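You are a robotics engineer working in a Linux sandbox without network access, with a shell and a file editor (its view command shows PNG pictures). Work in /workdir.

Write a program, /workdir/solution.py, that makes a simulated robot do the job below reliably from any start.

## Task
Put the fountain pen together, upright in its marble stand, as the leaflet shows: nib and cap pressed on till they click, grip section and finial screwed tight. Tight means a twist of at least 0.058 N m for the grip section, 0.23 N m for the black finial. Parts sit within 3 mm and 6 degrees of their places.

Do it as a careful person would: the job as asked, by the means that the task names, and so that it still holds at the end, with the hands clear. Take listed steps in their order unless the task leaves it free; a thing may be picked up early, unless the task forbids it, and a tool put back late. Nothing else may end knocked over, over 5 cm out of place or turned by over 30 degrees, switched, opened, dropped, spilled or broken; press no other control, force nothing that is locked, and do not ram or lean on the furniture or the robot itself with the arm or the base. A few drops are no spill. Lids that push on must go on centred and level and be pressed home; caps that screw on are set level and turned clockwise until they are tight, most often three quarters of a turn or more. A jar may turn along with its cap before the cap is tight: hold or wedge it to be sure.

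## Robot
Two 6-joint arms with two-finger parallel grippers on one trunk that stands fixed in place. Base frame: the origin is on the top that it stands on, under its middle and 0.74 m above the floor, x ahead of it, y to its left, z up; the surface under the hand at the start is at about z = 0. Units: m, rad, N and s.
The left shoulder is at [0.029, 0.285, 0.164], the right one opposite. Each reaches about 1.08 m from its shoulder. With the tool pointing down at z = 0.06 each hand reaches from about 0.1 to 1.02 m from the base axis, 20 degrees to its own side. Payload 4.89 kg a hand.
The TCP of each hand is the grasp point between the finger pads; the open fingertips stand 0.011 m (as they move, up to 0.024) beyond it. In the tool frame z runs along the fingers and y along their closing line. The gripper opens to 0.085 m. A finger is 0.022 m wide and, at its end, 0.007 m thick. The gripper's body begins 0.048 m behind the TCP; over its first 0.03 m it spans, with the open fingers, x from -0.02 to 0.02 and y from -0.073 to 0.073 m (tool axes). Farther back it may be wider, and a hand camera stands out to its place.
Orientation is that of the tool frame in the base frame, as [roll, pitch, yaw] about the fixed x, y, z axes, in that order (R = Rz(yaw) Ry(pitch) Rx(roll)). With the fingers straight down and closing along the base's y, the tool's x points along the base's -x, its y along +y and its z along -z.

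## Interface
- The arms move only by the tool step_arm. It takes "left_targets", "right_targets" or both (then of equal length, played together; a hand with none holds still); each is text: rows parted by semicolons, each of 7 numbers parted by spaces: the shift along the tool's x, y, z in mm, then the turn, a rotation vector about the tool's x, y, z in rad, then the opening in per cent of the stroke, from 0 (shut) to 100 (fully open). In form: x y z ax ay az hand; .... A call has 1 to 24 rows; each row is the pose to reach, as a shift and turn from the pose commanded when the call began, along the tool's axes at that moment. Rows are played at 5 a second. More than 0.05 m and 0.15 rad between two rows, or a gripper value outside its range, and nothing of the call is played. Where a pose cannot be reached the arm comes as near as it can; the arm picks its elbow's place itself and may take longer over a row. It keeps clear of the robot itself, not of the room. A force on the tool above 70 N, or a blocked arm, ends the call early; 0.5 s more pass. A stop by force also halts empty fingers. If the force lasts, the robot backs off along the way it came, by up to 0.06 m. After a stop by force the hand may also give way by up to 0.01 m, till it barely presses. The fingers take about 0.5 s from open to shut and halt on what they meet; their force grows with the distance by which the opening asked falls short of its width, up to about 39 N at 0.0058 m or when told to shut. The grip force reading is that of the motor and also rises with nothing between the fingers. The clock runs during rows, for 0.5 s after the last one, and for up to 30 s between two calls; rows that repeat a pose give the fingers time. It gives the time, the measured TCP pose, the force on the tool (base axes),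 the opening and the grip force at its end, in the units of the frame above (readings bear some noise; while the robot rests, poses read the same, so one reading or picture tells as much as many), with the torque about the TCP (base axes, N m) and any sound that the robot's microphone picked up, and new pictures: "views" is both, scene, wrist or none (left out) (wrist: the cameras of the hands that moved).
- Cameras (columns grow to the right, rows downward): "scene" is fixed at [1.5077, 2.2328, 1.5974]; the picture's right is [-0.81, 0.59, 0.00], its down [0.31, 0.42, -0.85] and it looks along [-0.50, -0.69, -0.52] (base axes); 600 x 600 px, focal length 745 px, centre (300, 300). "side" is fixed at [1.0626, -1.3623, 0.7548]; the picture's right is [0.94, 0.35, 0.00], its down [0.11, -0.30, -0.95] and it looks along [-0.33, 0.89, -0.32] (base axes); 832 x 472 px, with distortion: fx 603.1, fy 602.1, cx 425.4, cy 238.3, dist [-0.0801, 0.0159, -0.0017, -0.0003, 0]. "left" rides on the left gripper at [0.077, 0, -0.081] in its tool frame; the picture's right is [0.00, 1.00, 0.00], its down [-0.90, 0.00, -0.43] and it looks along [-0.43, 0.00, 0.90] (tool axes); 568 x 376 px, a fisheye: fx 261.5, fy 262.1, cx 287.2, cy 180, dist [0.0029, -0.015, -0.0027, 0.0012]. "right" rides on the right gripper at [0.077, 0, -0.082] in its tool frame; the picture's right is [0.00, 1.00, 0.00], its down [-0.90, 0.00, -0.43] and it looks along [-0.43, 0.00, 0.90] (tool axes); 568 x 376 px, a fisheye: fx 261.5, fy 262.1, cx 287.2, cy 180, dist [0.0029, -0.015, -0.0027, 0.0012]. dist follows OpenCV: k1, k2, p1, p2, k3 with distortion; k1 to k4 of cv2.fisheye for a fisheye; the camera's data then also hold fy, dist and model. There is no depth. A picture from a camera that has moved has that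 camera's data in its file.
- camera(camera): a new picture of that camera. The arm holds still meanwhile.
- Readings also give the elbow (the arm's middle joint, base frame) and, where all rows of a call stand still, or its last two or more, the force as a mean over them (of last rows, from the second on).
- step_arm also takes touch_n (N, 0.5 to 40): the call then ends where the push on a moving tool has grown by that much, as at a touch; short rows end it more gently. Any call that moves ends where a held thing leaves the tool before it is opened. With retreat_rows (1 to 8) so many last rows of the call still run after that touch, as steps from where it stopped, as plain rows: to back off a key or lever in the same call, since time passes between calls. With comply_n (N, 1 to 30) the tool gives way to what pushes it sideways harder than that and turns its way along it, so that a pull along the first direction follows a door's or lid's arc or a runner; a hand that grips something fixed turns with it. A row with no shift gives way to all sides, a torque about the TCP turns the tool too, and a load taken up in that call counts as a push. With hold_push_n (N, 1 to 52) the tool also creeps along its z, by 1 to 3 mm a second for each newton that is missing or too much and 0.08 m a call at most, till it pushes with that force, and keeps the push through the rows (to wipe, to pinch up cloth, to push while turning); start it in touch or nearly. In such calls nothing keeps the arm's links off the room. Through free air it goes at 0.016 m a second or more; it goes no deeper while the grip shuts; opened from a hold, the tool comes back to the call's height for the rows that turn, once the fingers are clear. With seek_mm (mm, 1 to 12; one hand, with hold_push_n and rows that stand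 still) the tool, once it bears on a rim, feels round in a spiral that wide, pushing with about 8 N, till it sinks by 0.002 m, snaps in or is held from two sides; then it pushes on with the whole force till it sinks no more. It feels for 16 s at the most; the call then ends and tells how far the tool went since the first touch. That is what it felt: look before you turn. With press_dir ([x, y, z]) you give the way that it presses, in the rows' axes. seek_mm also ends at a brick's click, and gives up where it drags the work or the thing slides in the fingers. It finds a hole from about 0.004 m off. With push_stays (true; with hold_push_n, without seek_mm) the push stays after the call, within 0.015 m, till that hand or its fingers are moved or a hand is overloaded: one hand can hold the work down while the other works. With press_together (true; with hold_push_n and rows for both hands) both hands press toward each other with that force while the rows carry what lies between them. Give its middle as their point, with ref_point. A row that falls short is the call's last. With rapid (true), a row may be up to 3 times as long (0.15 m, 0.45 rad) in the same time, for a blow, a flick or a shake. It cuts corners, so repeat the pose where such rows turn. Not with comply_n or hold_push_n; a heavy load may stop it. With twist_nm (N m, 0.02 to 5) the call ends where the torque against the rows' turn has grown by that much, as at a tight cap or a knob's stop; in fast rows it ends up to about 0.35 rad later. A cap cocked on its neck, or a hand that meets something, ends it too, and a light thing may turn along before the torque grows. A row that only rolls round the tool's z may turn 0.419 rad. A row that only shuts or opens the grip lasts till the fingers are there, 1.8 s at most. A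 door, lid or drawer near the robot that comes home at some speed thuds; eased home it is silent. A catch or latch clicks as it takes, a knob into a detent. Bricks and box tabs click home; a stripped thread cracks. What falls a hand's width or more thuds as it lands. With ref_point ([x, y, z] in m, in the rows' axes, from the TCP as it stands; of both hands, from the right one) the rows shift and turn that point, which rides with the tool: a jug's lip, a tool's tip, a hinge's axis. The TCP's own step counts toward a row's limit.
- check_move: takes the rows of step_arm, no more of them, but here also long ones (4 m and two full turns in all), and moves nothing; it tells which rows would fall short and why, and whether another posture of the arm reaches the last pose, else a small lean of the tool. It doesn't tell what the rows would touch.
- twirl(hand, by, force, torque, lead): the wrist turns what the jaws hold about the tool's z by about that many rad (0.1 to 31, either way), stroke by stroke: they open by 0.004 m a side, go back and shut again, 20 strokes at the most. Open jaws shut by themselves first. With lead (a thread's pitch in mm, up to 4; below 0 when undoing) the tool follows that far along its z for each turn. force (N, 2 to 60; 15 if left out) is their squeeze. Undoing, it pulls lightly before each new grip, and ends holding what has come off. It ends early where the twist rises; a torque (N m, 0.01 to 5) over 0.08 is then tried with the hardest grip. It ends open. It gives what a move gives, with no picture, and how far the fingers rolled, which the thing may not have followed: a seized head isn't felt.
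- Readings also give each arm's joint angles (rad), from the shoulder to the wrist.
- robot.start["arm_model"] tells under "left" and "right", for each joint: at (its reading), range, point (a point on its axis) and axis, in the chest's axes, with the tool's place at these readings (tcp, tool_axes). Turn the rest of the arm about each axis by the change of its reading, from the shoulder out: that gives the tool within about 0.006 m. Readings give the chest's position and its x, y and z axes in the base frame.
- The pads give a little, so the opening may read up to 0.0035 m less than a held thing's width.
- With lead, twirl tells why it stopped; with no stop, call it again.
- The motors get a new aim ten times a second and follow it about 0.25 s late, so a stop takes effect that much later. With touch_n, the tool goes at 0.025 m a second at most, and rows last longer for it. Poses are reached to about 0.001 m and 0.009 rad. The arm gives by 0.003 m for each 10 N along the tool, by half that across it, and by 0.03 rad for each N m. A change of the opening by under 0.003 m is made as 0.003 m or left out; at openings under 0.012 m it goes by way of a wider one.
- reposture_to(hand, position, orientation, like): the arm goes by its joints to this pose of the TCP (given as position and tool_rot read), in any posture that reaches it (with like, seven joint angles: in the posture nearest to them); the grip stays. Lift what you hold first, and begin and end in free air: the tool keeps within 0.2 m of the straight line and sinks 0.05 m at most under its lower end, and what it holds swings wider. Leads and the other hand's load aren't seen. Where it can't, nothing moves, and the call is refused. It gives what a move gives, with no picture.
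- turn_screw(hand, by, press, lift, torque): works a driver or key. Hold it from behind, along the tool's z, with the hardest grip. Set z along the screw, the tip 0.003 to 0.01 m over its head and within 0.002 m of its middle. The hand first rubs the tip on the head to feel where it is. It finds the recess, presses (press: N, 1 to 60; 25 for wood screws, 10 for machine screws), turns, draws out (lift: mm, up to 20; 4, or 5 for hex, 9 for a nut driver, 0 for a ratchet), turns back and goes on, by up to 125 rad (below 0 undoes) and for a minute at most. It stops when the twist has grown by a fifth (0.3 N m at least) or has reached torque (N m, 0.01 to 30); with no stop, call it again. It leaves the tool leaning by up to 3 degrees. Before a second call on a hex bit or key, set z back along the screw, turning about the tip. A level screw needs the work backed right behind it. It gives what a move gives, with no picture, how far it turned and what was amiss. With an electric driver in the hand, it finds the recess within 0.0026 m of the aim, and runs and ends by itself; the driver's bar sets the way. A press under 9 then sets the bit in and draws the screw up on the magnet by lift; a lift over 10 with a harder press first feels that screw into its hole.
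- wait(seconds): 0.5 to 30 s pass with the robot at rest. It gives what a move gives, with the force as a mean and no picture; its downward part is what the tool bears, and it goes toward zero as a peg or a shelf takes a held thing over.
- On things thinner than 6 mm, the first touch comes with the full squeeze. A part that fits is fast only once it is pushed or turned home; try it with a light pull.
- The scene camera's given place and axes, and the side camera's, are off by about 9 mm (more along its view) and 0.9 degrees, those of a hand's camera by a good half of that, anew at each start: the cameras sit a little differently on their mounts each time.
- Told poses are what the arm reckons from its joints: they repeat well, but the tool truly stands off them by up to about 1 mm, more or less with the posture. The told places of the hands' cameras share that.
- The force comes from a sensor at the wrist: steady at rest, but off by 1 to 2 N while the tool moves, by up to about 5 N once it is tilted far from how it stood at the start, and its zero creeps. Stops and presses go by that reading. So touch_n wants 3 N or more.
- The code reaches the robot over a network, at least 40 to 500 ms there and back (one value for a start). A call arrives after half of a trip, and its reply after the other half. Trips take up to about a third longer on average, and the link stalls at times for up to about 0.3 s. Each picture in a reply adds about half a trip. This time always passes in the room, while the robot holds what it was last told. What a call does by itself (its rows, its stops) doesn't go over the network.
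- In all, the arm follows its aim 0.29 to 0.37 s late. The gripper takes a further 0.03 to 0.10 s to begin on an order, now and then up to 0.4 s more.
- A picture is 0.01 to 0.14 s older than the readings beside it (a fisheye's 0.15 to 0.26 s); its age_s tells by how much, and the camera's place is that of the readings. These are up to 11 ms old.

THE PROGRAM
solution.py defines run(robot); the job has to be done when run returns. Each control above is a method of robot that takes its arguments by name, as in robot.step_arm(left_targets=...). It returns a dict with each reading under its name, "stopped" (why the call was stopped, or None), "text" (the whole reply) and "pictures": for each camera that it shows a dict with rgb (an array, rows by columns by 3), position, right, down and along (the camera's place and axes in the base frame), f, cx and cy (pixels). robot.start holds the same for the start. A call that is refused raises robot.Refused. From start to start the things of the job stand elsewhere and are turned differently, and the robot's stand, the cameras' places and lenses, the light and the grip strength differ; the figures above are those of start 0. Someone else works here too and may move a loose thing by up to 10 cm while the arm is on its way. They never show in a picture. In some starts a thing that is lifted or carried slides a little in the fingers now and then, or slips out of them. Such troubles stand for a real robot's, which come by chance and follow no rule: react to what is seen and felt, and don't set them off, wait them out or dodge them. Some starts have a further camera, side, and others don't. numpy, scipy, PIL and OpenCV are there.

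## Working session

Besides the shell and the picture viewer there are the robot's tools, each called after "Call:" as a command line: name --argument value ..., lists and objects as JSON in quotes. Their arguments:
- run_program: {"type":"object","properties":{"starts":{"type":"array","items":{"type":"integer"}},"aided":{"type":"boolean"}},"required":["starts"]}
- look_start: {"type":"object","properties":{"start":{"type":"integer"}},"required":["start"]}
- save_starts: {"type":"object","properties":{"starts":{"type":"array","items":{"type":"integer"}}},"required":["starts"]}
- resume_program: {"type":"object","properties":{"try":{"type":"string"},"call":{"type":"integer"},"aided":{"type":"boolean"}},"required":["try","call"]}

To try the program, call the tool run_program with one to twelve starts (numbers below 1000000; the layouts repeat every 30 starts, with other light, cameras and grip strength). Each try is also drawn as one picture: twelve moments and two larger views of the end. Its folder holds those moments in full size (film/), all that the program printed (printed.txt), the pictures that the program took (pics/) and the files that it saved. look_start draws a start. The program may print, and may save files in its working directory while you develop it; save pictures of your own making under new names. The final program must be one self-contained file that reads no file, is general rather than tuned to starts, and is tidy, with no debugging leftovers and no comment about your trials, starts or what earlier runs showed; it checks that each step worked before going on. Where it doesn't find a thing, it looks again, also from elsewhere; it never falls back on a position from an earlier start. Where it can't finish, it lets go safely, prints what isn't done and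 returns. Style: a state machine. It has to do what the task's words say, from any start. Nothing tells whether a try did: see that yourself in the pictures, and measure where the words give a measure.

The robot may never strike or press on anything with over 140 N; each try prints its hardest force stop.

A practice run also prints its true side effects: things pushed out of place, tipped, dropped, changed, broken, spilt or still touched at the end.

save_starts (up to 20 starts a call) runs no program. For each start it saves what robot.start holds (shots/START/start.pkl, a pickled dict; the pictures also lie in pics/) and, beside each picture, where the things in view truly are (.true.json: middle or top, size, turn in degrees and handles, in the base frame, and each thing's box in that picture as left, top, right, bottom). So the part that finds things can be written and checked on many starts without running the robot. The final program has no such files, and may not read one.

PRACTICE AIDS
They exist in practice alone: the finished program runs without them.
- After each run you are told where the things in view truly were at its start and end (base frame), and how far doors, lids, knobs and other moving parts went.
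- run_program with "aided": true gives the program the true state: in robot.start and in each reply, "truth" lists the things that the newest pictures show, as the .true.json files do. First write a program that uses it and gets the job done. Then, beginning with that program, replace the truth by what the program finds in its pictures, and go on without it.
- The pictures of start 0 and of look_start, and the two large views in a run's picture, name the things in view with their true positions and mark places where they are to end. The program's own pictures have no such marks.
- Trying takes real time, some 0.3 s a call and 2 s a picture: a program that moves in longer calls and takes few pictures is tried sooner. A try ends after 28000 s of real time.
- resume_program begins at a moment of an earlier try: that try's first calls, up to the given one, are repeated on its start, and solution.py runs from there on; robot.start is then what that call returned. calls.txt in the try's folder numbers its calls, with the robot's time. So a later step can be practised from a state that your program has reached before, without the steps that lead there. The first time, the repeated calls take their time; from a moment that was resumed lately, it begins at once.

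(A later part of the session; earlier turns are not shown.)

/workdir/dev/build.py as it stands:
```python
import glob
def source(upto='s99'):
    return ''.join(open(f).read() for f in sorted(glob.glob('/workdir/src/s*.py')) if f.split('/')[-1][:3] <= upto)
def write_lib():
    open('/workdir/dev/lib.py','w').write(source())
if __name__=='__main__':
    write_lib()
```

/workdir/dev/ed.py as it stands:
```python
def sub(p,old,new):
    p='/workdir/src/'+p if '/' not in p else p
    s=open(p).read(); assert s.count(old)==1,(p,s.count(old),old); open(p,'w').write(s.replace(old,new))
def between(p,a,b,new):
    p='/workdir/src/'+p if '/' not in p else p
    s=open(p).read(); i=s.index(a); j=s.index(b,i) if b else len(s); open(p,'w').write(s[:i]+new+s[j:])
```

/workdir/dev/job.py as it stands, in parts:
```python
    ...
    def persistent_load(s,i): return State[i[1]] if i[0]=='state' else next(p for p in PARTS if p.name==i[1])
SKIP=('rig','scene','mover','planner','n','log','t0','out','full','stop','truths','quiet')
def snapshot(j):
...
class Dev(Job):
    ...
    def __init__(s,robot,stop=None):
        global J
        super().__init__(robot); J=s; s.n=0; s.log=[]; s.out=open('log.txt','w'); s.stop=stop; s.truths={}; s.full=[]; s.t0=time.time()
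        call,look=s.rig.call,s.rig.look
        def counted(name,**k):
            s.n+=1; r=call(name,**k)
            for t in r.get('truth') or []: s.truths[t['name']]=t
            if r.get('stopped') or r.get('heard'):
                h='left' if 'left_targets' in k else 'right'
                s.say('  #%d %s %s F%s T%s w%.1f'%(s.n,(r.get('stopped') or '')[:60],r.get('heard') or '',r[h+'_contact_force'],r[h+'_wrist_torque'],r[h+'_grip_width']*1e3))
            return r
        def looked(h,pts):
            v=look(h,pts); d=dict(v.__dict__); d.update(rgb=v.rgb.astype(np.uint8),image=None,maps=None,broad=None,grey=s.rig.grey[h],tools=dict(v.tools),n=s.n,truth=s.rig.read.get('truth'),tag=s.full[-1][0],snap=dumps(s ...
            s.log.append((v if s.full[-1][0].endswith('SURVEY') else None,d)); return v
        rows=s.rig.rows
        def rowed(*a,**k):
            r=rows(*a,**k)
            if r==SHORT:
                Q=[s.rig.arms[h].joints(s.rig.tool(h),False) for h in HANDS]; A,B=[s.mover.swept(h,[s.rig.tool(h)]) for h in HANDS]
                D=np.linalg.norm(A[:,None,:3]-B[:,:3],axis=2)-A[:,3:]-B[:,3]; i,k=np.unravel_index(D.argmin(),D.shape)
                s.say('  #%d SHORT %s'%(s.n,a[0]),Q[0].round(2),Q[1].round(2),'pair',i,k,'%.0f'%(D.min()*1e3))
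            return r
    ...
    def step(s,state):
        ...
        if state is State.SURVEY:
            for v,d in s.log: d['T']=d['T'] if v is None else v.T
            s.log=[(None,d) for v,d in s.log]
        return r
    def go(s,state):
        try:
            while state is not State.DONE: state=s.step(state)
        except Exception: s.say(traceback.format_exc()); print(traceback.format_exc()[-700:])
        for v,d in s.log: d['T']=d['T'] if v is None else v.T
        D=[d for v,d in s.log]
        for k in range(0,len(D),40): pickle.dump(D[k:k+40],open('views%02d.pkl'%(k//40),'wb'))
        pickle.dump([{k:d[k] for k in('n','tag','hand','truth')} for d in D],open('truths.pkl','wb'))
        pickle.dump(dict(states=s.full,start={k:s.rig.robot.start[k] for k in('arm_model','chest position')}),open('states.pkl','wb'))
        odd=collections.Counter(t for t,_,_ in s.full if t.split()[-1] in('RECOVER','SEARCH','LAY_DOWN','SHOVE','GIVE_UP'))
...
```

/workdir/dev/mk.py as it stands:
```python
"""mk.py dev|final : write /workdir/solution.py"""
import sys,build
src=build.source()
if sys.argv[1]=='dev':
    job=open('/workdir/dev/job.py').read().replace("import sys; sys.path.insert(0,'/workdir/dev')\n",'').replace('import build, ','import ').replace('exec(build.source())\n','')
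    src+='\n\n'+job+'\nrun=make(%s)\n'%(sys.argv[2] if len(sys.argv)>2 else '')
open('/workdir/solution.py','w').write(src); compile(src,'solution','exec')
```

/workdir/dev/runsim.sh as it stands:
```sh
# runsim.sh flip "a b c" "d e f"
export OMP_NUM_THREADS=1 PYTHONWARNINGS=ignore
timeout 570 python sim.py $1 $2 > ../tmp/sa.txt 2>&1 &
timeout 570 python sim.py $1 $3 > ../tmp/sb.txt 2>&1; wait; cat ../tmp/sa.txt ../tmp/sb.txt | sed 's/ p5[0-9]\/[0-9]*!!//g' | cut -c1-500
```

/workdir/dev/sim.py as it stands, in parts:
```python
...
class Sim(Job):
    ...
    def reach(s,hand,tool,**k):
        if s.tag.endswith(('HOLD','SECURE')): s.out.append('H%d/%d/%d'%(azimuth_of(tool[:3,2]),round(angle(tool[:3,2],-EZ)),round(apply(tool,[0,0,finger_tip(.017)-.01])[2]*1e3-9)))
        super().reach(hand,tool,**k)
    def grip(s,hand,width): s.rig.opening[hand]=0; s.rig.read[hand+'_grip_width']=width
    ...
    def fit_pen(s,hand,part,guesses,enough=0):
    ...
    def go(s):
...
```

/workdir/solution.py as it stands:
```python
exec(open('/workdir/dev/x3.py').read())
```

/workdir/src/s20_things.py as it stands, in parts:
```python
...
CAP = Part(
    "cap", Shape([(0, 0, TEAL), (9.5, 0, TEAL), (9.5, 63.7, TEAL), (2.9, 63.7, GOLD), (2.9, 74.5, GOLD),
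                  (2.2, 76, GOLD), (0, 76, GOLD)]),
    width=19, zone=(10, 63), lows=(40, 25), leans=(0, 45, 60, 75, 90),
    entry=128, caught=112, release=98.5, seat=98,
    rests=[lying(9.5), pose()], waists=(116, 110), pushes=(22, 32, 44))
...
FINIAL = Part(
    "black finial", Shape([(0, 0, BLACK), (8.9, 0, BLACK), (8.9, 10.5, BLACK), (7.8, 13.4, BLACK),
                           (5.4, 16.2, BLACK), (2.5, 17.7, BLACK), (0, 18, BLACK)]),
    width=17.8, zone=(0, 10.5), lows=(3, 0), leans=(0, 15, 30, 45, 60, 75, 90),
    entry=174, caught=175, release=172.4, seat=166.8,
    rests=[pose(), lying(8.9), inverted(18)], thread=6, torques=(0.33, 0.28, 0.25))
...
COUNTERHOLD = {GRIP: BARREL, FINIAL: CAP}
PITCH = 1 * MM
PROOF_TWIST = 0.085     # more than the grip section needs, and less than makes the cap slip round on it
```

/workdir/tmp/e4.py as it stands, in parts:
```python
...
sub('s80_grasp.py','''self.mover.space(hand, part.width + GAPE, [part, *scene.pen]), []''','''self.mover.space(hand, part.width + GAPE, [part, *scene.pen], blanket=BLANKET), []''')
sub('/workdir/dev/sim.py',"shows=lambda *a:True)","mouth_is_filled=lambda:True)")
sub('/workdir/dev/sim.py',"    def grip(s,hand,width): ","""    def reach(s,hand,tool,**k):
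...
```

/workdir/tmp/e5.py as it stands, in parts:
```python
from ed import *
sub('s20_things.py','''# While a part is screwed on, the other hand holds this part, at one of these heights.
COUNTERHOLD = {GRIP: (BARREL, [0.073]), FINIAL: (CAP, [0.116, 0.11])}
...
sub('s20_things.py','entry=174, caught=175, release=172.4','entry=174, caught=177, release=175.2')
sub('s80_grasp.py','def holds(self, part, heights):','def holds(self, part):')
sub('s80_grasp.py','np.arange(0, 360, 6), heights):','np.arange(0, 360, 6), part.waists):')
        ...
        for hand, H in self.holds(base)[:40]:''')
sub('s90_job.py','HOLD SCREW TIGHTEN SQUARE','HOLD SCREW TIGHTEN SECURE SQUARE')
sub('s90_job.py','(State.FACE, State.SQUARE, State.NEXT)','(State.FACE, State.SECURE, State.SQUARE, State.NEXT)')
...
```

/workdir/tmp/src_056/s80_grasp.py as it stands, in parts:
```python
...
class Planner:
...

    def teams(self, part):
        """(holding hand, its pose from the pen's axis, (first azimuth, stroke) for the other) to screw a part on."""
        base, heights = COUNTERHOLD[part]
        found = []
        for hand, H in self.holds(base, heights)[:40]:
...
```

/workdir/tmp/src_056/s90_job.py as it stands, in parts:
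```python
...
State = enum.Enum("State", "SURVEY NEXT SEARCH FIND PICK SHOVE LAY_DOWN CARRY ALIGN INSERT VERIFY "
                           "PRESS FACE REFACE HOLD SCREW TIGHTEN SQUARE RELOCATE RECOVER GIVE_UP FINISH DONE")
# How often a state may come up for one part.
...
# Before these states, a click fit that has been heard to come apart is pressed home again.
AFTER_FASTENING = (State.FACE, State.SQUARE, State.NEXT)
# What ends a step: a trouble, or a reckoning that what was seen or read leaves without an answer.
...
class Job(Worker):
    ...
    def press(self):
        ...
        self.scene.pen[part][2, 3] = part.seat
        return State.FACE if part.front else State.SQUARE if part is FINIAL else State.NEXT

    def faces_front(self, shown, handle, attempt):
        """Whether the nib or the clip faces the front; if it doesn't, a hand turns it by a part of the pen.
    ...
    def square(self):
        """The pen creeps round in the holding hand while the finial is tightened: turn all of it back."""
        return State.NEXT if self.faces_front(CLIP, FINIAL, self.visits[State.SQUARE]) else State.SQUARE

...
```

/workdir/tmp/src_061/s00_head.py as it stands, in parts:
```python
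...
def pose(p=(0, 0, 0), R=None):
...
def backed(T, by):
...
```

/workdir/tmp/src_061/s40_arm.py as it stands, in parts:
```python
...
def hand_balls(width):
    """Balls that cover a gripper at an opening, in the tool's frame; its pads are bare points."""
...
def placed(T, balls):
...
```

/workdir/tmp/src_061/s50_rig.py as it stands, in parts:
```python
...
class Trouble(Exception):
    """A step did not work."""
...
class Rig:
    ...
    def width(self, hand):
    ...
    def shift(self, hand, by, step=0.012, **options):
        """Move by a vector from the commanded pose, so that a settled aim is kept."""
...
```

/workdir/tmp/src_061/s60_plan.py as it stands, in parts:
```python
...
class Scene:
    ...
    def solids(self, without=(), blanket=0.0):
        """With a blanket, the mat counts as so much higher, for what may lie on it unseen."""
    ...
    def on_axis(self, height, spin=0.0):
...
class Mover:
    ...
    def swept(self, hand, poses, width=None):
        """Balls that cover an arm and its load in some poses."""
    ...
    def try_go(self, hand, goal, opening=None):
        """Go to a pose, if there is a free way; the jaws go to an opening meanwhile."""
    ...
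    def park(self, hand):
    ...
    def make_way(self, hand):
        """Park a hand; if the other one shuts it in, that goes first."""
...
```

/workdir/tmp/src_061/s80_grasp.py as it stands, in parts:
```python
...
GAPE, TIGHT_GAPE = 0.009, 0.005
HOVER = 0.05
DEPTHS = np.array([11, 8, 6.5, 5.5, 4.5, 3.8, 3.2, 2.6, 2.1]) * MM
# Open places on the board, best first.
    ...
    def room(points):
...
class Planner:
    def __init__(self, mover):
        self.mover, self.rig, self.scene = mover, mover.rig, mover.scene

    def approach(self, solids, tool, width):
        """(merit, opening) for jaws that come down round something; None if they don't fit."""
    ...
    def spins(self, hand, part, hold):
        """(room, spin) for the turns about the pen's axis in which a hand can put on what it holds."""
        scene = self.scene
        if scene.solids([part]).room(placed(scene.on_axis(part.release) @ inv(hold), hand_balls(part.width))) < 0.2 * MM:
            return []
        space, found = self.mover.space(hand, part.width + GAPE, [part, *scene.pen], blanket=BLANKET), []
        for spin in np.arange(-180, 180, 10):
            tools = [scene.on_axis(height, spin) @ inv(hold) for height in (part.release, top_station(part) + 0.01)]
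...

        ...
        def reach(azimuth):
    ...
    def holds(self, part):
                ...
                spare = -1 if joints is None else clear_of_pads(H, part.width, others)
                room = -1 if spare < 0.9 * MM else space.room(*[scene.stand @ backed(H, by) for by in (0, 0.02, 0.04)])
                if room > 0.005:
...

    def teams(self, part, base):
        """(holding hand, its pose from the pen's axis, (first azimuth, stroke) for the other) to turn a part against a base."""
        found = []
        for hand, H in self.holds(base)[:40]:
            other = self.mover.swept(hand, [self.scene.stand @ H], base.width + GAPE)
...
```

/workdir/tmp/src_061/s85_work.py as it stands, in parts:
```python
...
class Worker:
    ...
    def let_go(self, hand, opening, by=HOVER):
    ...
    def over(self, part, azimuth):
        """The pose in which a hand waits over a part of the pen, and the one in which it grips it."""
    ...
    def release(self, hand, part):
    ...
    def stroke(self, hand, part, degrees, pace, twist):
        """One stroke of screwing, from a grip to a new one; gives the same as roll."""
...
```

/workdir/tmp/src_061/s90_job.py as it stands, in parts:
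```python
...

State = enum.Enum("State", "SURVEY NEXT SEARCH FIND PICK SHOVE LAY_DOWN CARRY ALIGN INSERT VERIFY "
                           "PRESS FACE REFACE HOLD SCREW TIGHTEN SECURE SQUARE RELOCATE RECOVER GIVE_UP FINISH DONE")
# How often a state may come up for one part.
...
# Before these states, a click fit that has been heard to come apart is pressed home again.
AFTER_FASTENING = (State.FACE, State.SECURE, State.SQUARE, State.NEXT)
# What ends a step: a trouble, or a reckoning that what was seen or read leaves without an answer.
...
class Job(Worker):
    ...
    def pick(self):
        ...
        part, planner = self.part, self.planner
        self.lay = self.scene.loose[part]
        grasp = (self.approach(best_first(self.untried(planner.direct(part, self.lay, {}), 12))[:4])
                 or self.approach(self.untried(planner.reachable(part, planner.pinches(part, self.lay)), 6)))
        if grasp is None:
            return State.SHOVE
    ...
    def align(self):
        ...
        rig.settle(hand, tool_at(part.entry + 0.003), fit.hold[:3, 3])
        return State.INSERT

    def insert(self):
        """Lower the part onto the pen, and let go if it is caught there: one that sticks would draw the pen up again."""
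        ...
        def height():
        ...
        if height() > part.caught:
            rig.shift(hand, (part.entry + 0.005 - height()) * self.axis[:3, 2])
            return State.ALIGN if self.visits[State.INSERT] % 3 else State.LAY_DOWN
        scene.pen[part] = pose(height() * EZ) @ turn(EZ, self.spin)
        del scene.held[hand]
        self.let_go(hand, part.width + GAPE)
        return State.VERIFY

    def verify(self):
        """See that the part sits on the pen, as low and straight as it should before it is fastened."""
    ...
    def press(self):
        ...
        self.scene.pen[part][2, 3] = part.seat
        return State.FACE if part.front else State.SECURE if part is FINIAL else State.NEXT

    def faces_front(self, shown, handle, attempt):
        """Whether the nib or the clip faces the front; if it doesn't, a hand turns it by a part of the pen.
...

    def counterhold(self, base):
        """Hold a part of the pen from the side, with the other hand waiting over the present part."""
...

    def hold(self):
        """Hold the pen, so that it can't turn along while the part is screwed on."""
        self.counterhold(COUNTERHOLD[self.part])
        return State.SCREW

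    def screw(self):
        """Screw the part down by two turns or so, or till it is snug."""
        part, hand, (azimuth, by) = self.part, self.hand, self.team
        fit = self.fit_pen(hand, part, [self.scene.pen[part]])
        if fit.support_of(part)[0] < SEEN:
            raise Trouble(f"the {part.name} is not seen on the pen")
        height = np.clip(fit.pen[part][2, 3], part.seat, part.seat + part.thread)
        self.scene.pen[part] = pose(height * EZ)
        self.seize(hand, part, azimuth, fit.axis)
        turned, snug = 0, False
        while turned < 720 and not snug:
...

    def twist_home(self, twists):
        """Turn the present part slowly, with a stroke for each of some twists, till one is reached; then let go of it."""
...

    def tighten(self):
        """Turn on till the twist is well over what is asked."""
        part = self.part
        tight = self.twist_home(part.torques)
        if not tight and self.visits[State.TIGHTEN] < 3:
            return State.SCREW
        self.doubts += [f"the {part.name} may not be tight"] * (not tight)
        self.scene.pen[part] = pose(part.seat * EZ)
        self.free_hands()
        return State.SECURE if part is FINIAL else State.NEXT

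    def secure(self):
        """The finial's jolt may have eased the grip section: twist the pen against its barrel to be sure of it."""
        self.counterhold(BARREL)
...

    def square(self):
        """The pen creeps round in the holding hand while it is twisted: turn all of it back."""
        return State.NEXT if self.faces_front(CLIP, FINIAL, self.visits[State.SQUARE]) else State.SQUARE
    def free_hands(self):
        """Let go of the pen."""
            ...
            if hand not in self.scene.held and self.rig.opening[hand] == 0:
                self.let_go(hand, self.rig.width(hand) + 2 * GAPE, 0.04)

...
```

```bash
cd /workdir; cp -r src tmp/src_secure; cat > tmp/e6.py <<'E'
from ed import *
sub('s20_things.py','''PROOF_TWIST = 0.085     # more than the grip section needs, and less than makes the cap slip round on it
''','')
sub('s80_grasp.py','''        self.mover, self.rig, self.scene = mover, mover.rig, mover.scene
''','''        self.mover, self.rig, self.scene = mover, mover.rig, mover.scene
        self.steadying = {}     # if the cap is to be held while a part is put on: the pose for each hand that can do it
''')
sub('s80_grasp.py','''        scene = self.scene
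        if scene.solids([part]).room(placed(scene.on_axis(part.release) @ inv(hold), hand_balls(part.width))) < 0.2 * MM:
            return []
        space, found = self.mover.space(hand, part.width + GAPE, [part, *scene.pen], blanket=BLANKET), []
''','''        scene, other = self.scene, None
        if scene.solids([part]).room(placed(scene.on_axis(part.release) @ inv(hold), hand_balls(part.width))) < 0.2 * MM:
            return []
        if self.steadying:
            if OTHER[hand] not in self.steadying:
                return []
            H = scene.stand @ self.steadying[OTHER[hand]]
            other = self.mover.swept(OTHER[hand], [H, backed(H, STANDOFF)], CAP.width + 2 * GAPE)
        space, found = self.mover.space(hand, part.width + GAPE, [part, *scene.pen], other, blanket=BLANKET), []
''')
sub('s80_grasp.py','HOVER = 0.05\n','HOVER, STANDOFF = 0.05, 0.04    # how far back a hand waits from a grasp, and from a hold on the pen\n')
sub('s80_grasp.py','for by in (0, 0.02, 0.04)])','for by in (0, STANDOFF / 2, STANDOFF)])')
sub('s80_grasp.py','''    def teams(self, part, base):
        """(holding hand, its pose from the pen's axis, (first azimuth, stroke) for the other) to turn a part against a base."""
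        found = []
''','''    def teams(self, part):
        """(holding hand, its pose from the pen's axis, (first azimuth, stroke) for the other) to screw a part on."""
        base, found = COUNTERHOLD[part], []
''')
J='s90_job.py'
sub(J,'CARRY ALIGN INSERT VERIFY "','CARRY ALIGN STEADY INSERT VERIFY "')
sub(J,'TIGHTEN SECURE SQUARE','TIGHTEN SQUARE')
sub(J,'(State.FACE, State.SECURE, State.SQUARE, State.NEXT)','(State.FACE, State.SQUARE, State.NEXT)')
sub(J,'State.SECURE if part is FINIAL else State.NEXT\n\n    def faces','State.SQUARE if part is FINIAL else State.NEXT\n\n    def faces')
sub(J,'''        self.lay = self.scene.loose[part]
''','''        self.lay = self.scene.loose[part]
        teams = planner.teams(part) if part is FINIAL and self.visits[State.PICK] < 5 else []
        planner.steadying = {holder: H for holder, H, _ in reversed(teams)}
''')
sub(J,'''        return State.INSERT

''','''        return State.STEADY if self.planner.steadying else State.INSERT

    def steady(self):
        """The finial's thread takes with a jolt that can ease the grip section: hold the cap still for that."""
        scene, holder = self.scene, OTHER[self.hand]
        H = self.planner.steadying[holder]
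        way_in = functools.partial(self.mover.try_go, holder, backed(scene.stand @ H, STANDOFF), CAP.width + 2 * GAPE)
        if way_in() or self.mover.park(holder) and way_in():
            self.reach(holder, self.fit_pen(holder, CAP, [scene.pen[CAP]]).axis @ H, exactly=True)
            self.grip(holder, CAP.width)
        return State.INSERT

''')
sub(J,'''            rig.shift(hand, (part.entry + 0.005 - height()) * self.axis[:3, 2])
            return State.ALIGN''','''            rig.shift(hand, (part.entry + 0.005 - height()) * self.axis[:3, 2])
            self.free_hands()
            return State.ALIGN''')
sub(J,'''        self.let_go(hand, part.width + GAPE)
        return State.VERIFY
''','''        self.let_go(hand, part.width + GAPE)
        self.free_hands()
        return State.VERIFY
''')
between(J,'    def counterhold(self, base):','    def screw(self):','''    def hold(self):
        """Hold the pen from the side, so that it can't turn along while the part is screwed on."""
        part, base = self.part, COUNTERHOLD[self.part]
        for hand in HANDS:
            self.mover.make_way(hand)
        for holder, H, way in self.planner.teams(part)[:12]:
            self.hand, self.team = OTHER[holder], way
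            if (self.mover.go(holder, backed(self.scene.stand @ H, STANDOFF), base.width + 2 * GAPE)
                    and self.mover.try_go(self.hand, self.over(part, way[0])[0], part.width + GAPE)):
                self.reach(holder, self.fit_pen(holder, part, [self.scene.pen[part]]).axis @ H, exactly=True)
                self.grip(holder, base.width)
                return State.SCREW
        raise Trouble(f"no hand gets to hold the {base.name}")

''')
between(J,'    def twist_home(self, twists):','    def square(self):','''    def tighten(self):
        """Turn on slowly till the twist is well over what is asked."""
        part = self.part
        tight = any(self.stroke(self.hand, part, min(-self.team[1], 60), 2.6, twist)[1] for twist in part.torques)
        self.release(self.hand, part)
        if not tight and self.visits[State.TIGHTEN] < 3:
            return State.SCREW
        self.doubts += [f"the {part.name} may not be tight"] * (not tight)
        self.scene.pen[part] = pose(part.seat * EZ)
        self.free_hands()
        return State.SQUARE if part is FINIAL else State.NEXT

''')
sub(J,'while it is twisted: turn all','while the finial is tightened: turn all')
sub(J,'self.rig.width(hand) + 2 * GAPE, 0.04)','self.rig.width(hand) + 2 * GAPE, STANDOFF)')
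sub('/workdir/dev/sim.py',"('HOLD','SECURE')","('HOLD','STEADY')")
E
cd dev; PYTHONPATH=. python ../tmp/e6.py && python mk.py dev && cat ld.py && nproc && bash runsim.sh 0 "0 1 2 3" "4 5 6 7"
```

```text
"""offline loader for Job runs"""
exec(open('/workdir/dev/job.py').read())
from view import sheet,zoom,gam
from PIL import Image
def unpack(d):
    v=View.__new__(View); v.__dict__.update(d); v.tools=dict(v.tools); v.rgb=v.rgb.astype(np.float32); v.develop(v.grey); return v
def raw(run): return [d for f in sorted(glob.glob(sorted(glob.glob(f'/workdir/runs/{run}*'),key=len)[0]+'/views*.pkl')) for d in pickle.load(open(f,'rb'))]
def views(run,*ns): return [unpack(d) for d in raw(run) if d['n'] in ns]
st0=pickle.load(open('/workdir/shots/0/start.pkl','rb'))
class R0: start=st0
def job_at(v):
    j=Job(R0); restore(j,loads(v.snap))
    for h in HANDS:
        T=v.tools[h]; j.rig.read[h+'_position']=T[:3,3]-j.rig.offset[h]; j.rig.read[h+'_tool_rot']=Rotation.from_matrix(T[:3,:3]).as_euler('xyz'); j.rig.read[h+'_grip_width']=v.widths[h]
    return j
def draw(v,fitted,rest=(),c=None,r=None,s=2,span=2,g=0.8,ry=None,cam=None):
    kept=v.T; v.T=v.T if cam is None else cam
    if c is None: c=v.size/2; r=c[0]; ry=c[1]
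    elif len(c)==3: c=v.project(np.array(c))
    ry=ry or r; im=gam(zoom(v.rgb.astype(np.uint8),c,r,s,ry),g)
    if len(fitted):
      o,loc,pix,n,i,ou=expected_edges(v,list(fitted)+list(rest),len(fitted))
      if len(o):
        f,cl=seek_edges(v,pix,n,i,ou,span)
        for p,q,k in zip(pix,pix+f[:,None]*n,cl):
            P=(p-c+[r,ry])*s; Q=(q-c+[r,ry])*s
            cv2.circle(im,tuple((P*16).astype(int)),10,(255,0,0) if k>0 else (255,0,255),-1,cv2.LINE_AA,4)
            if k>0: cv2.line(im,tuple((P*16).astype(int)),tuple((Q*16).astype(int)),(0,255,0),1,cv2.LINE_AA,4)
    v.T=kept; return im
def tru(v,part): return next((t for t in v.truth or [] if t['name']==NAMES[part.name]),None)
2
0 |rrel R0 a16/78 |idge R0 a11/78 |band R0 a13/96 |tion R90 a11/101 H-126/78/73 |nib R45 a25/75 p25/65 |cap L45 a11/84 p11/99 |clip R70 a11/89 f10/125 |nial L0 a11/97 H119/90/110 r10/111 H119/90/110 s10/112 rows 3299 39s
1 |rrel L0 a16/78 |idge R0 a11/75 |band R0 a11/101 |tion L90 a11/85 H-156/78/73 |nib L90 a11/85 |cap L75 a11/95 p11/49 |clip R45 a11/106 f10/120 |nial R0 a11/55 H-156/82/116 r10/118 H-156/82/116 s10/119 rows 3411 21s
2 |rrel R0 a16/78 |idge R0 a11/78 |band R0 a13/96 |tion L45 a11/101 H-126/78/73 |nib L45 a11/89 p11/76 |cap L45 a11/88 |clip L45 a11/106 f10/125 |nial L0 a11/63 UNREACH:nial STEADY [-0.07  0.43  1.79  1.99  0.3   0.62] H119/90/110 r10/111 H-120/90/110 s10/112 rows 3274 29s
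3 |rrel L0 a20/72 |idge R0 a11/75 |band R0 a11/101 |tion L90 a11/85 H-144/78/73 |nib L90 a11/95 |cap L45 a11/67 |clip L45 a20/107 f19/103 |nial L~ R0 a11/91 H-162/90/116 r10/118 H-162/90/116 s10/119 rows 3539 48s
4 |rrel R0 a16/78 |idge R0 a11/84 |band R0 a11/88 |tion R90 a11/85 H144/78/73 |nib R90 a11/79 |cap L~ R75 a11/95 p11/49 |clip R70 a11/109 f9/101 |nial L0 a11/93 H156/78/116 r10/118 H156/78/116 s10/119 rows 3637 29s
5 |rrel R0 a16/78 |idge R15 a11/88 |band R0 a11/101 |tion L75 a11/80 H-144/78/73 |nib L45 a11/104 |cap L75 a11/81 |clip L70 a16/119 f23/77 |nial R0 a11/100 H-162/90/116 r10/120 H-162/90/116 s10/121 rows 3516 39s
6 |rrel R0 a16/78 |idge R0 a11/84 |band R0 a11/88 |tion R90 a11/85 H144/78/73 |nib L~ R90 a11/79 |cap R90 a11/86 |clip R70 a11/109 f9/101 |nial L0 a11/93 H156/78/116 r10/118 H156/78/116 s10/119 rows 3707 27s
7 |rrel L0 a16/78 |idge R0 a20/72 |band R0 a20/62 |tion R90 a11/88 H144/78/73 |nib R~ R90 a11/89 |cap R45 a11/82 |clip R70 a16/122 f23/91 |nial L0 a11/56 H162/90/116 r10/120 H162/90/116 s10/121 rows 3570 70s
```

```bash
cd /workdir/dev; bash runsim.sh 0 "8 9 10 11 12 13 14 15 16 17 18" "19 20 21 22 23 24 25 26 27 28 29" | sed 's/|rrel.*|nial/|nial/'
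```

```text
8 |nial L0 a11/97 H156/82/116 r10/120 H156/82/116 s10/121 rows 3446 28s
9 |nial L0 a11/100 H119/90/110 r10/111 H119/90/110 s10/112 rows 3161 24s
10 |nial L0 a11/98 UNREACH:nial STEADY [-0.01  0.06  2.8   3.04  0.3  -2.06] H162/90/116 r10/118 H162/90/116 s10/119 rows 3475 54s
11 |nial R0 a11/95 H-162/90/116 r10/120 H-162/90/116 s10/121 rows 3802 56s
12 |nial R~ L0 a11/88 H162/90/116 r10/120 H162/90/116 s10/121 rows 4061 72s
13 |nial R~ L0 a11/100 H156/82/116 r10/120 H156/82/116 s10/121 rows 3936 43s
14 |nial R0 a11/88 H-120/90/110 r10/111 H-120/90/110 s10/112 rows 3267 30s
15 |nial L0 a11/97 H156/82/116 r10/120 H156/82/116 s10/121 rows 3751 38s
16 |nial R~ L0 a11/95 H162/90/116 r10/120 H162/90/116 s10/121 rows 3726 75s
17 |nial R0 a11/92 H-162/90/116 r10/120 H-162/90/116 s10/121 rows 3420 48s
18 |nial L0 a11/97 H119/90/110 r10/111 H119/90/110 s10/112 rows 3188 24s
19 |nial R0 a11/88 H-162/90/116 r10/120 H-162/90/116 s10/121 rows 3566 37s
20 |nial R0 a11/94 H-162/90/116 r10/120 H-162/90/116 s10/121 rows 3467 47s
21 |nial L0 a11/92 H119/90/110 r10/111 H-120/90/110 s10/112 rows 3732 84s
22 |nial L0 a11/92 H119/90/110 r10/111 H-120/90/110 s10/112 rows 3423 28s
23 |nial R0 a11/100 H-120/90/110 r10/111 H-120/90/110 s10/112 rows 3442 29s
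24 |nial R0 a11/54 H-120/90/110 r10/111 H119/90/110 s10/112 rows 3315 45s
25 |nial L0 a11/98 H162/90/116 r10/118 H162/90/116 s10/119 rows 3460 48s
26 |nial L~ L0 a11/97 H162/90/116 r10/118 H162/90/116 s10/119 rows 3846 52s
27 |nial R0 a11/88 H-162/90/116 r10/118 H-162/90/116 s10/119 rows 3618 46s
28 |nial R0 a11/97 H-162/90/116 r10/118 H-162/90/116 s10/119 rows 3656 51s
29 |nial L0 a11/97 H156/82/116 r10/120 H156/82/116 s10/121 rows 3560 41s
```

```bash
cd /workdir/dev; cat > ../tmp/e7.py <<'E'
from ed import *
P='/workdir/dev/job.py'
sub(P,"'stop','truths','quiet')","'stop','truths','quiet','light','files')")
sub(P,"s.truths={}; s.full=[];","s.truths={}; s.full=[]; s.light=[]; s.files=0;")
sub(P,"""            s.log=[(None,d) for v,d in s.log]
        return r
""","""            s.log=[(None,d) for v,d in s.log]
        if len(s.log)>=25: s.flush()
        return r
    def flush(s):
        for v,d in s.log: d['T']=d['T'] if v is None else v.T
        D=[d for v,d in s.log]; s.log=[]
        pickle.dump(D,open('views%02d.pkl'%s.files,'wb')); s.files+=1
        s.light+=[{k:d[k] for k in('n','tag','hand','truth')} for d in D]
""")
between(P,"        for v,d in s.log: d['T']=d['T'] if v is None else v.T\n        D=[d for v,d in s.log]\n        for k","        pickle.dump(dict(states","""        s.flush()
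        pickle.dump(s.light,open('truths.pkl','wb'))
""")
E
PYTHONPATH=. python ../tmp/e7.py && python mk.py dev; sed -n '/def flush/,/^def make/p' job.py; df -h /workdir | tail -1; du -sh /workdir/runs; free -g; rm -rf ../tmp/src_064; cp -r ../src ../tmp/src_064
```

```text
    def flush(s):
        for v,d in s.log: d['T']=d['T'] if v is None else v.T
        D=[d for v,d in s.log]; s.log=[]
        pickle.dump(D,open('views%02d.pkl'%s.files,'wb')); s.files+=1
        s.light+=[{k:d[k] for k in('n','tag','hand','truth')} for d in D]
    def go(s,state):
        try:
            while state is not State.DONE: state=s.step(state)
        except Exception: s.say(traceback.format_exc()); print(traceback.format_exc()[-700:])
        s.flush()
        pickle.dump(s.light,open('truths.pkl','wb'))
        pickle.dump(dict(states=s.full,start={k:s.rig.robot.start[k] for k in('arm_model','chest position')}),open('states.pkl','wb'))
        odd=collections.Counter(t for t,_,_ in s.full if t.split()[-1] in('RECOVER','SEARCH','LAY_DOWN','SHOVE','GIVE_UP'))
        print('calls',s.n,'clock %.0f real %.0f'%(s.rig.read['clock'],time.time()-s.t0),dict(odd))
def make(resume=None,stop=None,only=None,tweak=None):
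/dev/vda        252G  6.6G   75G   9% /
5.0G	/workdir/runs
               total        used        free      shared  buff/cache   available
Mem:               3           0           3           0           0           3
Swap:              0           0           0
```

Call:
run_program --starts '[93,102,103,106,116,92,100,111,114,119,81,97]' --aided true

```text
start 93: the program ran to its end; ended at 1335 s after 539 calls; force stops 0; side effects: none; picture: runs/064_start93/film.png
truly, at the start (base frame, m): pen barrel middle [0.545, -0.17, 0.053], turned 90.0 degrees; ink cartridge middle [0.545, -0.25, 0.05], turned 90.0 degrees; gold band middle [0.445, -0.17, 0.024], turned 90.0 degrees; pocket clip middle [0.495, 0.201, 0.018], turned 68.0 degrees; grip section middle [0.549, 0.022, 0.016], turned -28.0 degrees; gold nib middle [0.453, 0.214, 0.014], turned -46.0 degrees; teal pen cap middle [0.548, 0.205, 0.019], turned -32.0 degrees; black finial middle [0.617, 0.124, 0.018], turned 87.0 degrees; marble pen stand middle [0.455, -0.05, 0.035], turned 90.0 degrees; fountain pen board middle [0.465, -0.05, 0.03], turned 90.0 degrees; fountain pen leaflet middle [0.189, -0.05, 0.133], turned 90.0 degrees
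truly, at the end (base frame, m): pen barrel middle [0.455, -0.05, 0.075], turned 148.0 degrees; ink cartridge middle [0.455, -0.05, 0.084], turned 153.0 degrees; gold band middle [0.455, -0.05, 0.104], turned 148.0 degrees; pocket clip middle [0.457, -0.05, 0.154], turned 92.0 degrees; grip section middle [0.455, -0.05, 0.121], turned 65.0 degrees; gold nib middle [0.455, -0.05, 0.146], turned 91.0 degrees; teal pen cap middle [0.455, -0.05, 0.145], turned 99.0 degrees; black finial middle [0.455, -0.05, 0.185], turned 91.0 degrees
The pen is put together.
calls 539 clock 1334 real 5670 {'nial LAY_DOWN': 1}

start 102: the program ran to its end; ended at 1247 s after 590 calls; force stops 0; side effects: none; picture: runs/064_start102/film.png
truly, at the start (base frame, m): pen barrel middle [0.545, -0.02, 0.053], turned 90.0 degrees; ink cartridge middle [0.545, -0.1, 0.05], turned 90.0 degrees; gold band middle [0.445, -0.02, 0.024], turned 90.0 degrees; pocket clip middle [0.393, 0.234, 0.018], turned 57.0 degrees; grip section middle [0.508, -0.077, 0.016], turned -53.0 degrees; gold nib middle [0.511, 0.369, 0.014], turned -78.0 degrees; teal pen cap middle [0.594, 0.016, 0.019], turned -80.0 degrees; black finial middle [0.585, 0.35, 0.018], turned 35.0 degrees; marble pen stand middle [0.455, 0.1, 0.035], turned 90.0 degrees; fountain pen board middle [0.465, 0.1, 0.03], turned 90.0 degrees; fountain pen leaflet middle [0.189, 0.1, 0.133], turned 90.0 degrees
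truly, at the end (base frame, m): pen barrel middle [0.456, 0.1, 0.075], turned -136.0 degrees; ink cartridge middle [0.455, 0.1, 0.084], turned -159.0 degrees; pocket clip middle [0.457, 0.1, 0.154], turned 90.0 degrees; grip section middle [0.456, 0.1, 0.121], turned 110.0 degrees; teal pen cap middle [0.456, 0.1, 0.145], turned 34.0 degrees; black finial middle [0.456, 0.1, 0.185], turned 45.0 degrees
The pen is put together.
calls 590 clock 1247 real 5414 {'cap RECOVER': 1, 'cap SEARCH': 2, 'nial LAY_DOWN': 1}

start 103: the program ran to its end; ended at 1216 s after 537 calls; force stops 0; side effects: none; picture: runs/064_start103/film.png
truly, at the start (base frame, m): pen barrel middle [0.595, -0.02, 0.053], turned 90.0 degrees; ink cartridge middle [0.595, -0.1, 0.05], turned 90.0 degrees; gold band middle [0.495, -0.02, 0.024], turned 90.0 degrees; pocket clip middle [0.469, 0.304, 0.018], turned 21.0 degrees; grip section middle [0.604, 0.051, 0.016], turned 53.0 degrees; gold nib middle [0.685, 0.331, 0.014], turned -36.0 degrees; teal pen cap middle [0.454, 0.176, 0.019], turned 6.0 degrees; black finial middle [0.613, 0.214, 0.02], turned -78.0 degrees; marble pen stand middle [0.505, 0.1, 0.035], turned 90.0 degrees; fountain pen board middle [0.515, 0.1, 0.03], turned 90.0 degrees; fountain pen leaflet middle [0.239, 0.1, 0.133], turned 90.0 degrees
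truly, at the end (base frame, m): pen barrel middle [0.505, 0.099, 0.075], turned 135.0 degrees; ink cartridge middle [0.505, 0.099, 0.084], turned 124.0 degrees; gold band middle [0.504, 0.099, 0.104], turned 135.0 degrees; pocket clip middle [0.507, 0.1, 0.154], turned 92.0 degrees; grip section middle [0.505, 0.099, 0.121], turned -1.0 degrees; teal pen cap middle [0.505, 0.099, 0.145], turned -45.0 degrees; black finial middle [0.505, 0.099, 0.185], turned -72.0 degrees
The pen is put together.
calls 537 clock 1216 real 5237 {'nial LAY_DOWN': 1}

start 106: the program ran to its end; ended at 794 s after 264 calls; force stops 0; side effects: none; picture: runs/064_start106/film.png
truly, at the start (base frame, m): pen barrel middle [0.545, -0.02, 0.053], turned 90.0 degrees; ink cartridge middle [0.545, -0.1, 0.05], turned 90.0 degrees; gold band middle [0.445, -0.02, 0.024], turned 90.0 degrees; pocket clip middle [0.566, 0.153, 0.018], turned -165.0 degrees; grip section middle [0.455, -0.194, 0.016], turned -32.0 degrees; gold nib middle [0.593, 0.339, 0.014], turned -9.0 degrees; teal pen cap middle [0.571, 0.099, 0.019], turned -56.0 degrees; black finial middle [0.457, 0.33, 0.018], turned -54.0 degrees; marble pen stand middle [0.455, 0.1, 0.035], turned 90.0 degrees; fountain pen board middle [0.465, 0.1, 0.03], turned 90.0 degrees; fountain pen leaflet middle [0.189, 0.1, 0.133], turned 90.0 degrees
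truly, at the end (base frame, m): pen barrel middle [0.455, 0.1, 0.075], turned 86.0 degrees; ink cartridge middle [0.455, 0.099, 0.084], turned 81.0 degrees; pocket clip middle [0.566, 0.153, 0.018], turned -165.0 degrees; grip section middle [0.455, 0.1, 0.121], turned -29.0 degrees; gold nib middle [0.6, 0.429, 0.014], turned -14.0 degrees; teal pen cap middle [0.571, 0.099, 0.019], turned -56.0 degrees; black finial middle [0.457, 0.33, 0.018], turned -54.0 degrees; orange peg stamp middle [0.55, 0.39, -0.211], turned 90.0 degrees; purple peg stamp middle [0.55, 0.315, -0.211], turned 90.0 degrees; fountain pen board middle [0.465, 0.1, 0.03], turned 90.0 degrees; marble pen stand middle [0.455, 0.1, 0.035], turned 90.0 degrees; green peg stamp middle [0.55, 0.24, -0.211], turned 90.0 degrees; brown sticker box middle [0.575, 0.345, -0.344], turned 90.0 degrees; teal sticker box middle [0.575, 0.425, -0.344], turned 90.0 degrees; yellow sticker box middle [0.575, 0.265, -0.344], turned 90.0 degrees; iron foot middle [0.44, 0.1, -0.226], turned 90.0 degrees
DEV STOP nib FIND
calls 264 clock 793 real 4059 {'nib RECOVER': 7, 'nib SHOVE': 6}

start 116: the program ran to its end; ended at 1336 s after 568 calls; force stops 0; side effects: none; picture: runs/064_start116/film.png
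truly, at the start (base frame, m): pen barrel middle [0.545, -0.07, 0.053], turned 90.0 degrees; ink cartridge middle [0.545, -0.15, 0.05], turned 90.0 degrees; gold band middle [0.445, -0.07, 0.024], turned 90.0 degrees; pocket clip middle [0.556, 0.005, 0.018], turned -55.0 degrees; grip section middle [0.524, 0.08, 0.016], turned -17.0 degrees; gold nib middle [0.511, 0.282, 0.014], turned 44.0 degrees; teal pen cap middle [0.383, 0.326, 0.019], turned 78.0 degrees; black finial middle [0.556, 0.266, 0.02], turned 46.0 degrees; marble pen stand middle [0.455, 0.05, 0.035], turned 90.0 degrees; fountain pen board middle [0.465, 0.05, 0.03], turned 90.0 degrees
truly, at the end (base frame, m): pen barrel middle [0.456, 0.05, 0.075], turned -152.0 degrees; ink cartridge middle [0.456, 0.05, 0.084], turned -151.0 degrees; gold band middle [0.456, 0.05, 0.104], turned -156.0 degrees; pocket clip middle [0.458, 0.05, 0.154], turned 90.0 degrees; grip section middle [0.456, 0.05, 0.121], turned 74.0 degrees; teal pen cap middle [0.456, 0.05, 0.145], turned -162.0 degrees; black finial middle [0.456, 0.05, 0.185], turned 42.0 degrees
The pen is put together.
calls 568 clock 1336 real 5470 {'nib LAY_DOWN': 1, 'nial LAY_DOWN': 1}

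start 92: the program ran to its end; ended at 1067 s after 536 calls; force stops 0; side effects: none; picture: runs/064_start92/film.png
truly, at the start (base frame, m): pen barrel middle [0.545, -0.12, 0.053], turned 90.0 degrees; ink cartridge middle [0.545, -0.2, 0.05], turned 90.0 degrees; gold band middle [0.445, -0.12, 0.024], turned 90.0 degrees; pocket clip middle [0.579, 0.088, 0.018], turned 168.0 degrees; grip section middle [0.532, 0.005, 0.016], turned -11.0 degrees; gold nib middle [0.356, 0.203, 0.014], turned -41.0 degrees; teal pen cap middle [0.598, 0.164, 0.019], turned 45.0 degrees; black finial middle [0.453, 0.105, 0.018], turned -90.0 degrees; marble pen stand middle [0.455, 0.0, 0.035], turned 90.0 degrees; fountain pen board middle [0.465, 0.0, 0.03], turned 90.0 degrees
truly, at the end (base frame, m): pen barrel middle [0.455, 0.0, 0.075], turned -105.0 degrees; ink cartridge middle [0.455, 0.0, 0.084], turned -101.0 degrees; gold band middle [0.455, 0.0, 0.104], turned -105.0 degrees; pocket clip middle [0.456, 0.0, 0.154], turned 90.0 degrees; grip section middle [0.455, 0.0, 0.121], turned -68.0 degrees; teal pen cap middle [0.455, 0.0, 0.145], turned -46.0 degrees; black finial middle [0.455, 0.0, 0.185], turned -92.0 degrees
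The pen is put together.
calls 536 clock 1067 real 5046 {}

start 100: the program ran to its end; ended at 555 s after 206 calls; force stops 0; side effects: none; picture: runs/064_start100/film.png
truly, at the start (base frame, m): pen barrel middle [0.545, -0.07, 0.053], turned 90.0 degrees; ink cartridge middle [0.545, -0.15, 0.05], turned 90.0 degrees; gold band middle [0.445, -0.07, 0.024], turned 90.0 degrees; pocket clip middle [0.471, -0.134, 0.018], turned 142.0 degrees; grip section middle [0.392, 0.005, 0.016], turned 20.0 degrees; gold nib middle [0.404, -0.113, 0.014], turned 65.0 degrees; teal pen cap middle [0.549, 0.325, 0.019], turned 122.0 degrees; black finial middle [0.379, 0.293, 0.018], turned 53.0 degrees; marble pen stand middle [0.455, 0.05, 0.035], turned 90.0 degrees; fountain pen board middle [0.465, 0.05, 0.03], turned 90.0 degrees
truly, at the end (base frame, m): pen barrel middle [0.455, 0.05, 0.075], turned 91.0 degrees; ink cartridge middle [0.58, 0.051, 0.046], turned -60.0 degrees; pocket clip middle [0.471, -0.134, 0.018], turned 142.0 degrees; grip section middle [0.392, 0.005, 0.016], turned 20.0 degrees; gold nib middle [0.404, -0.113, 0.014], turned 65.0 degrees; teal pen cap middle [0.549, 0.325, 0.019], turned 122.0 degrees; black finial middle [0.379, 0.293, 0.018], turned 53.0 degrees; marble pen stand middle [0.455, 0.05, 0.035], turned 90.0 degrees; orange peg stamp middle [0.55, 0.34, -0.211], turned 90.0 degrees; fountain pen board middle [0.465, 0.05, 0.03], turned 90.0 degrees; purple peg stamp middle [0.55, 0.265, -0.211], turned 90.0 degrees; green peg stamp middle [0.55, 0.19, -0.211], turned 90.0 degrees; fountain pen leaflet middle [0.189, 0.05, 0.133], turned 90.0 degrees; squishy toy middle [0.3, 0.79, 0.186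]
DEV STOP idge SEARCH
calls 206 clock 555 real 2005 {'idge LAY_DOWN': 1, 'idge SEARCH': 27}

start 111: the program ran to its end; ended at 1341 s after 615 calls; force stops 0; side effects: none; picture: runs/064_start111/film.png
truly, at the start (base frame, m): pen barrel middle [0.545, -0.12, 0.053], turned 90.0 degrees; ink cartridge middle [0.545, -0.2, 0.05], turned 90.0 degrees; gold band middle [0.445, -0.12, 0.024], turned 90.0 degrees; pocket clip middle [0.391, 0.003, 0.018], turned 102.0 degrees; grip section middle [0.544, 0.062, 0.016], turned 87.0 degrees; gold nib middle [0.449, 0.259, 0.014], turned 47.0 degrees; teal pen cap middle [0.36, 0.142, 0.019], turned 13.0 degrees; black finial middle [0.624, 0.021, 0.018], turned 90.0 degrees; marble pen stand middle [0.455, 0.0, 0.035], turned 90.0 degrees; fountain pen board middle [0.465, 0.0, 0.03], turned 90.0 degrees
truly, at the end (base frame, m): pen barrel middle [0.455, 0.0, 0.075], turned 113.0 degrees; ink cartridge middle [0.455, 0.0, 0.084], turned 116.0 degrees; gold band middle [0.456, 0.0, 0.104], turned 116.0 degrees; pocket clip middle [0.457, 0.0, 0.154], turned 89.0 degrees; grip section middle [0.455, 0.0, 0.121], turned 90.0 degrees; gold nib middle [0.455, 0.0, 0.146], turned 90.0 degrees; teal pen cap middle [0.455, 0.0, 0.145], turned 115.0 degrees; black finial middle [0.455, 0.0, 0.185], turned 96.0 degrees
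The pen is put together.
calls 615 clock 1340 real 5500 {'clip SHOVE': 1, 'clip SEARCH': 2, 'clip LAY_DOWN': 1}

start 114: the program ran to its end; ended at 1241 s after 515 calls; force stops 0; side effects: none; picture: runs/064_start114/film.png
truly, at the start (base frame, m): pen barrel middle [0.595, -0.12, 0.053], turned 90.0 degrees; ink cartridge middle [0.595, -0.2, 0.05], turned 90.0 degrees; gold band middle [0.495, -0.12, 0.024], turned 90.0 degrees; pocket clip middle [0.417, -0.174, 0.018], turned 65.0 degrees; grip section middle [0.459, -0.239, 0.016], turned -39.0 degrees; gold nib middle [0.557, 0.071, 0.014], turned 60.0 degrees; teal pen cap middle [0.556, 0.153, 0.019], turned -150.0 degrees; black finial middle [0.4, -0.052, 0.018], turned 18.0 degrees; marble pen stand middle [0.505, 0.0, 0.035], turned 90.0 degrees; fountain pen board middle [0.515, 0.0, 0.03], turned 90.0 degrees; fountain pen leaflet middle [0.239, 0.0, 0.133], turned 90.0 degrees
truly, at the end (base frame, m): pen barrel middle [0.505, 0.0, 0.075], turned -132.0 degrees; ink cartridge middle [0.504, 0.0, 0.084], turned -129.0 degrees; gold band middle [0.505, -0.001, 0.104], turned -131.0 degrees; pocket clip middle [0.506, 0.0, 0.154], turned 91.0 degrees; grip section middle [0.505, 0.0, 0.121], turned 115.0 degrees; teal pen cap middle [0.505, 0.0, 0.145], turned -172.0 degrees; black finial middle [0.505, 0.0, 0.185], turned 9.0 degrees
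The pen is put together.
calls 515 clock 1240 real 5455 {'tion RECOVER': 1}

start 119: the program ran to its end; ended at 1205 s after 549 calls; force stops 0; side effects: none; picture: runs/064_start119/film.png
truly, at the start (base frame, m): pen barrel middle [0.595, -0.02, 0.053], turned 90.0 degrees; ink cartridge middle [0.595, -0.1, 0.05], turned 90.0 degrees; gold band middle [0.495, -0.02, 0.024], turned 90.0 degrees; pocket clip middle [0.451, 0.381, 0.018], turned 2.0 degrees; grip section middle [0.477, -0.141, 0.016], turned 5.0 degrees; gold nib middle [0.498, 0.232, 0.014], turned 63.0 degrees; teal pen cap middle [0.514, 0.31, 0.019], turned -159.0 degrees; black finial middle [0.588, 0.37, 0.018], turned -135.0 degrees; marble pen stand middle [0.505, 0.1, 0.035], turned 90.0 degrees; fountain pen board middle [0.515, 0.1, 0.03], turned 90.0 degrees; fountain pen leaflet middle [0.239, 0.1, 0.133], turned 90.0 degrees
truly, at the end (base frame, m): pen barrel middle [0.506, 0.1, 0.075], turned -95.0 degrees; ink cartridge middle [0.505, 0.1, 0.084], turned -99.0 degrees; gold band middle [0.506, 0.1, 0.104], turned -93.0 degrees; pocket clip middle [0.507, 0.1, 0.154], turned 90.0 degrees; grip section middle [0.506, 0.1, 0.121], turned 127.0 degrees; gold nib middle [0.506, 0.1, 0.146], turned 91.0 degrees; teal pen cap middle [0.506, 0.1, 0.145], turned -79.0 degrees; black finial middle [0.506, 0.1, 0.185], turned -91.0 degrees
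The pen is put together.
calls 549 clock 1205 real 5336 {'nib LAY_DOWN': 1, 'nib RECOVER': 1, 'nib SEARCH': 2}

start 81: the program ran to its end; ended at 1202 s after 562 calls; force stops 0; side effects: none; picture: runs/064_start81/film.png
truly, at the start (base frame, m): pen barrel middle [0.545, -0.12, 0.053], turned 90.0 degrees; ink cartridge middle [0.545, -0.2, 0.05], turned 90.0 degrees; gold band middle [0.445, -0.12, 0.024], turned 90.0 degrees; pocket clip middle [0.391, 0.003, 0.018], turned 102.0 degrees; grip section middle [0.544, 0.062, 0.016], turned 87.0 degrees; gold nib middle [0.449, 0.259, 0.014], turned 47.0 degrees; teal pen cap middle [0.36, 0.142, 0.019], turned 13.0 degrees; black finial middle [0.624, 0.021, 0.018], turned 90.0 degrees; marble pen stand middle [0.455, 0.0, 0.035], turned 90.0 degrees; fountain pen board middle [0.465, 0.0, 0.03], turned 90.0 degrees
truly, at the end (base frame, m): pen barrel middle [0.455, 0.0, 0.075], turned 112.0 degrees; ink cartridge middle [0.455, 0.0, 0.084], turned 107.0 degrees; gold band middle [0.455, -0.001, 0.104], turned 112.0 degrees; pocket clip middle [0.457, 0.0, 0.154], turned 89.0 degrees; grip section middle [0.455, 0.0, 0.121], turned 97.0 degrees; gold nib middle [0.455, 0.0, 0.146], turned 91.0 degrees; teal pen cap middle [0.455, 0.0, 0.145], turned 115.0 degrees; black finial middle [0.455, 0.0, 0.185], turned 106.0 degrees
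The pen is put together.
calls 562 clock 1202 real 5256 {'clip SHOVE': 1}

start 97: the program ran to its end; ended at 1221 s after 559 calls; force stops 0; side effects: none; picture: runs/064_start97/film.png
truly, at the start (base frame, m): pen barrel middle [0.545, -0.02, 0.053], turned 90.0 degrees; ink cartridge middle [0.545, -0.1, 0.05], turned 90.0 degrees; gold band middle [0.445, -0.02, 0.024], turned 90.0 degrees; pocket clip middle [0.421, 0.276, 0.018], turned -53.0 degrees; grip section middle [0.484, -0.142, 0.016], turned 35.0 degrees; gold nib middle [0.594, 0.282, 0.014], turned 21.0 degrees; teal pen cap middle [0.571, 0.013, 0.019], turned -80.0 degrees; black finial middle [0.393, 0.019, 0.018], turned -178.0 degrees; marble pen stand middle [0.455, 0.1, 0.035], turned 90.0 degrees; fountain pen board middle [0.465, 0.1, 0.03], turned 90.0 degrees; fountain pen leaflet middle [0.189, 0.1, 0.133], turned 90.0 degrees
truly, at the end (base frame, m): pen barrel middle [0.455, 0.099, 0.075], turned -168.0 degrees; ink cartridge middle [0.455, 0.1, 0.084], turned -155.0 degrees; pocket clip middle [0.457, 0.1, 0.154], turned 89.0 degrees; gold nib middle [0.455, 0.099, 0.146], turned 93.0 degrees; teal pen cap middle [0.455, 0.099, 0.145], turned -52.0 degrees; black finial middle [0.455, 0.099, 0.185], turned 175.0 degrees
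The pen is put together.
calls 559 clock 1221 real 5235 {'nib LAY_DOWN': 1}
```

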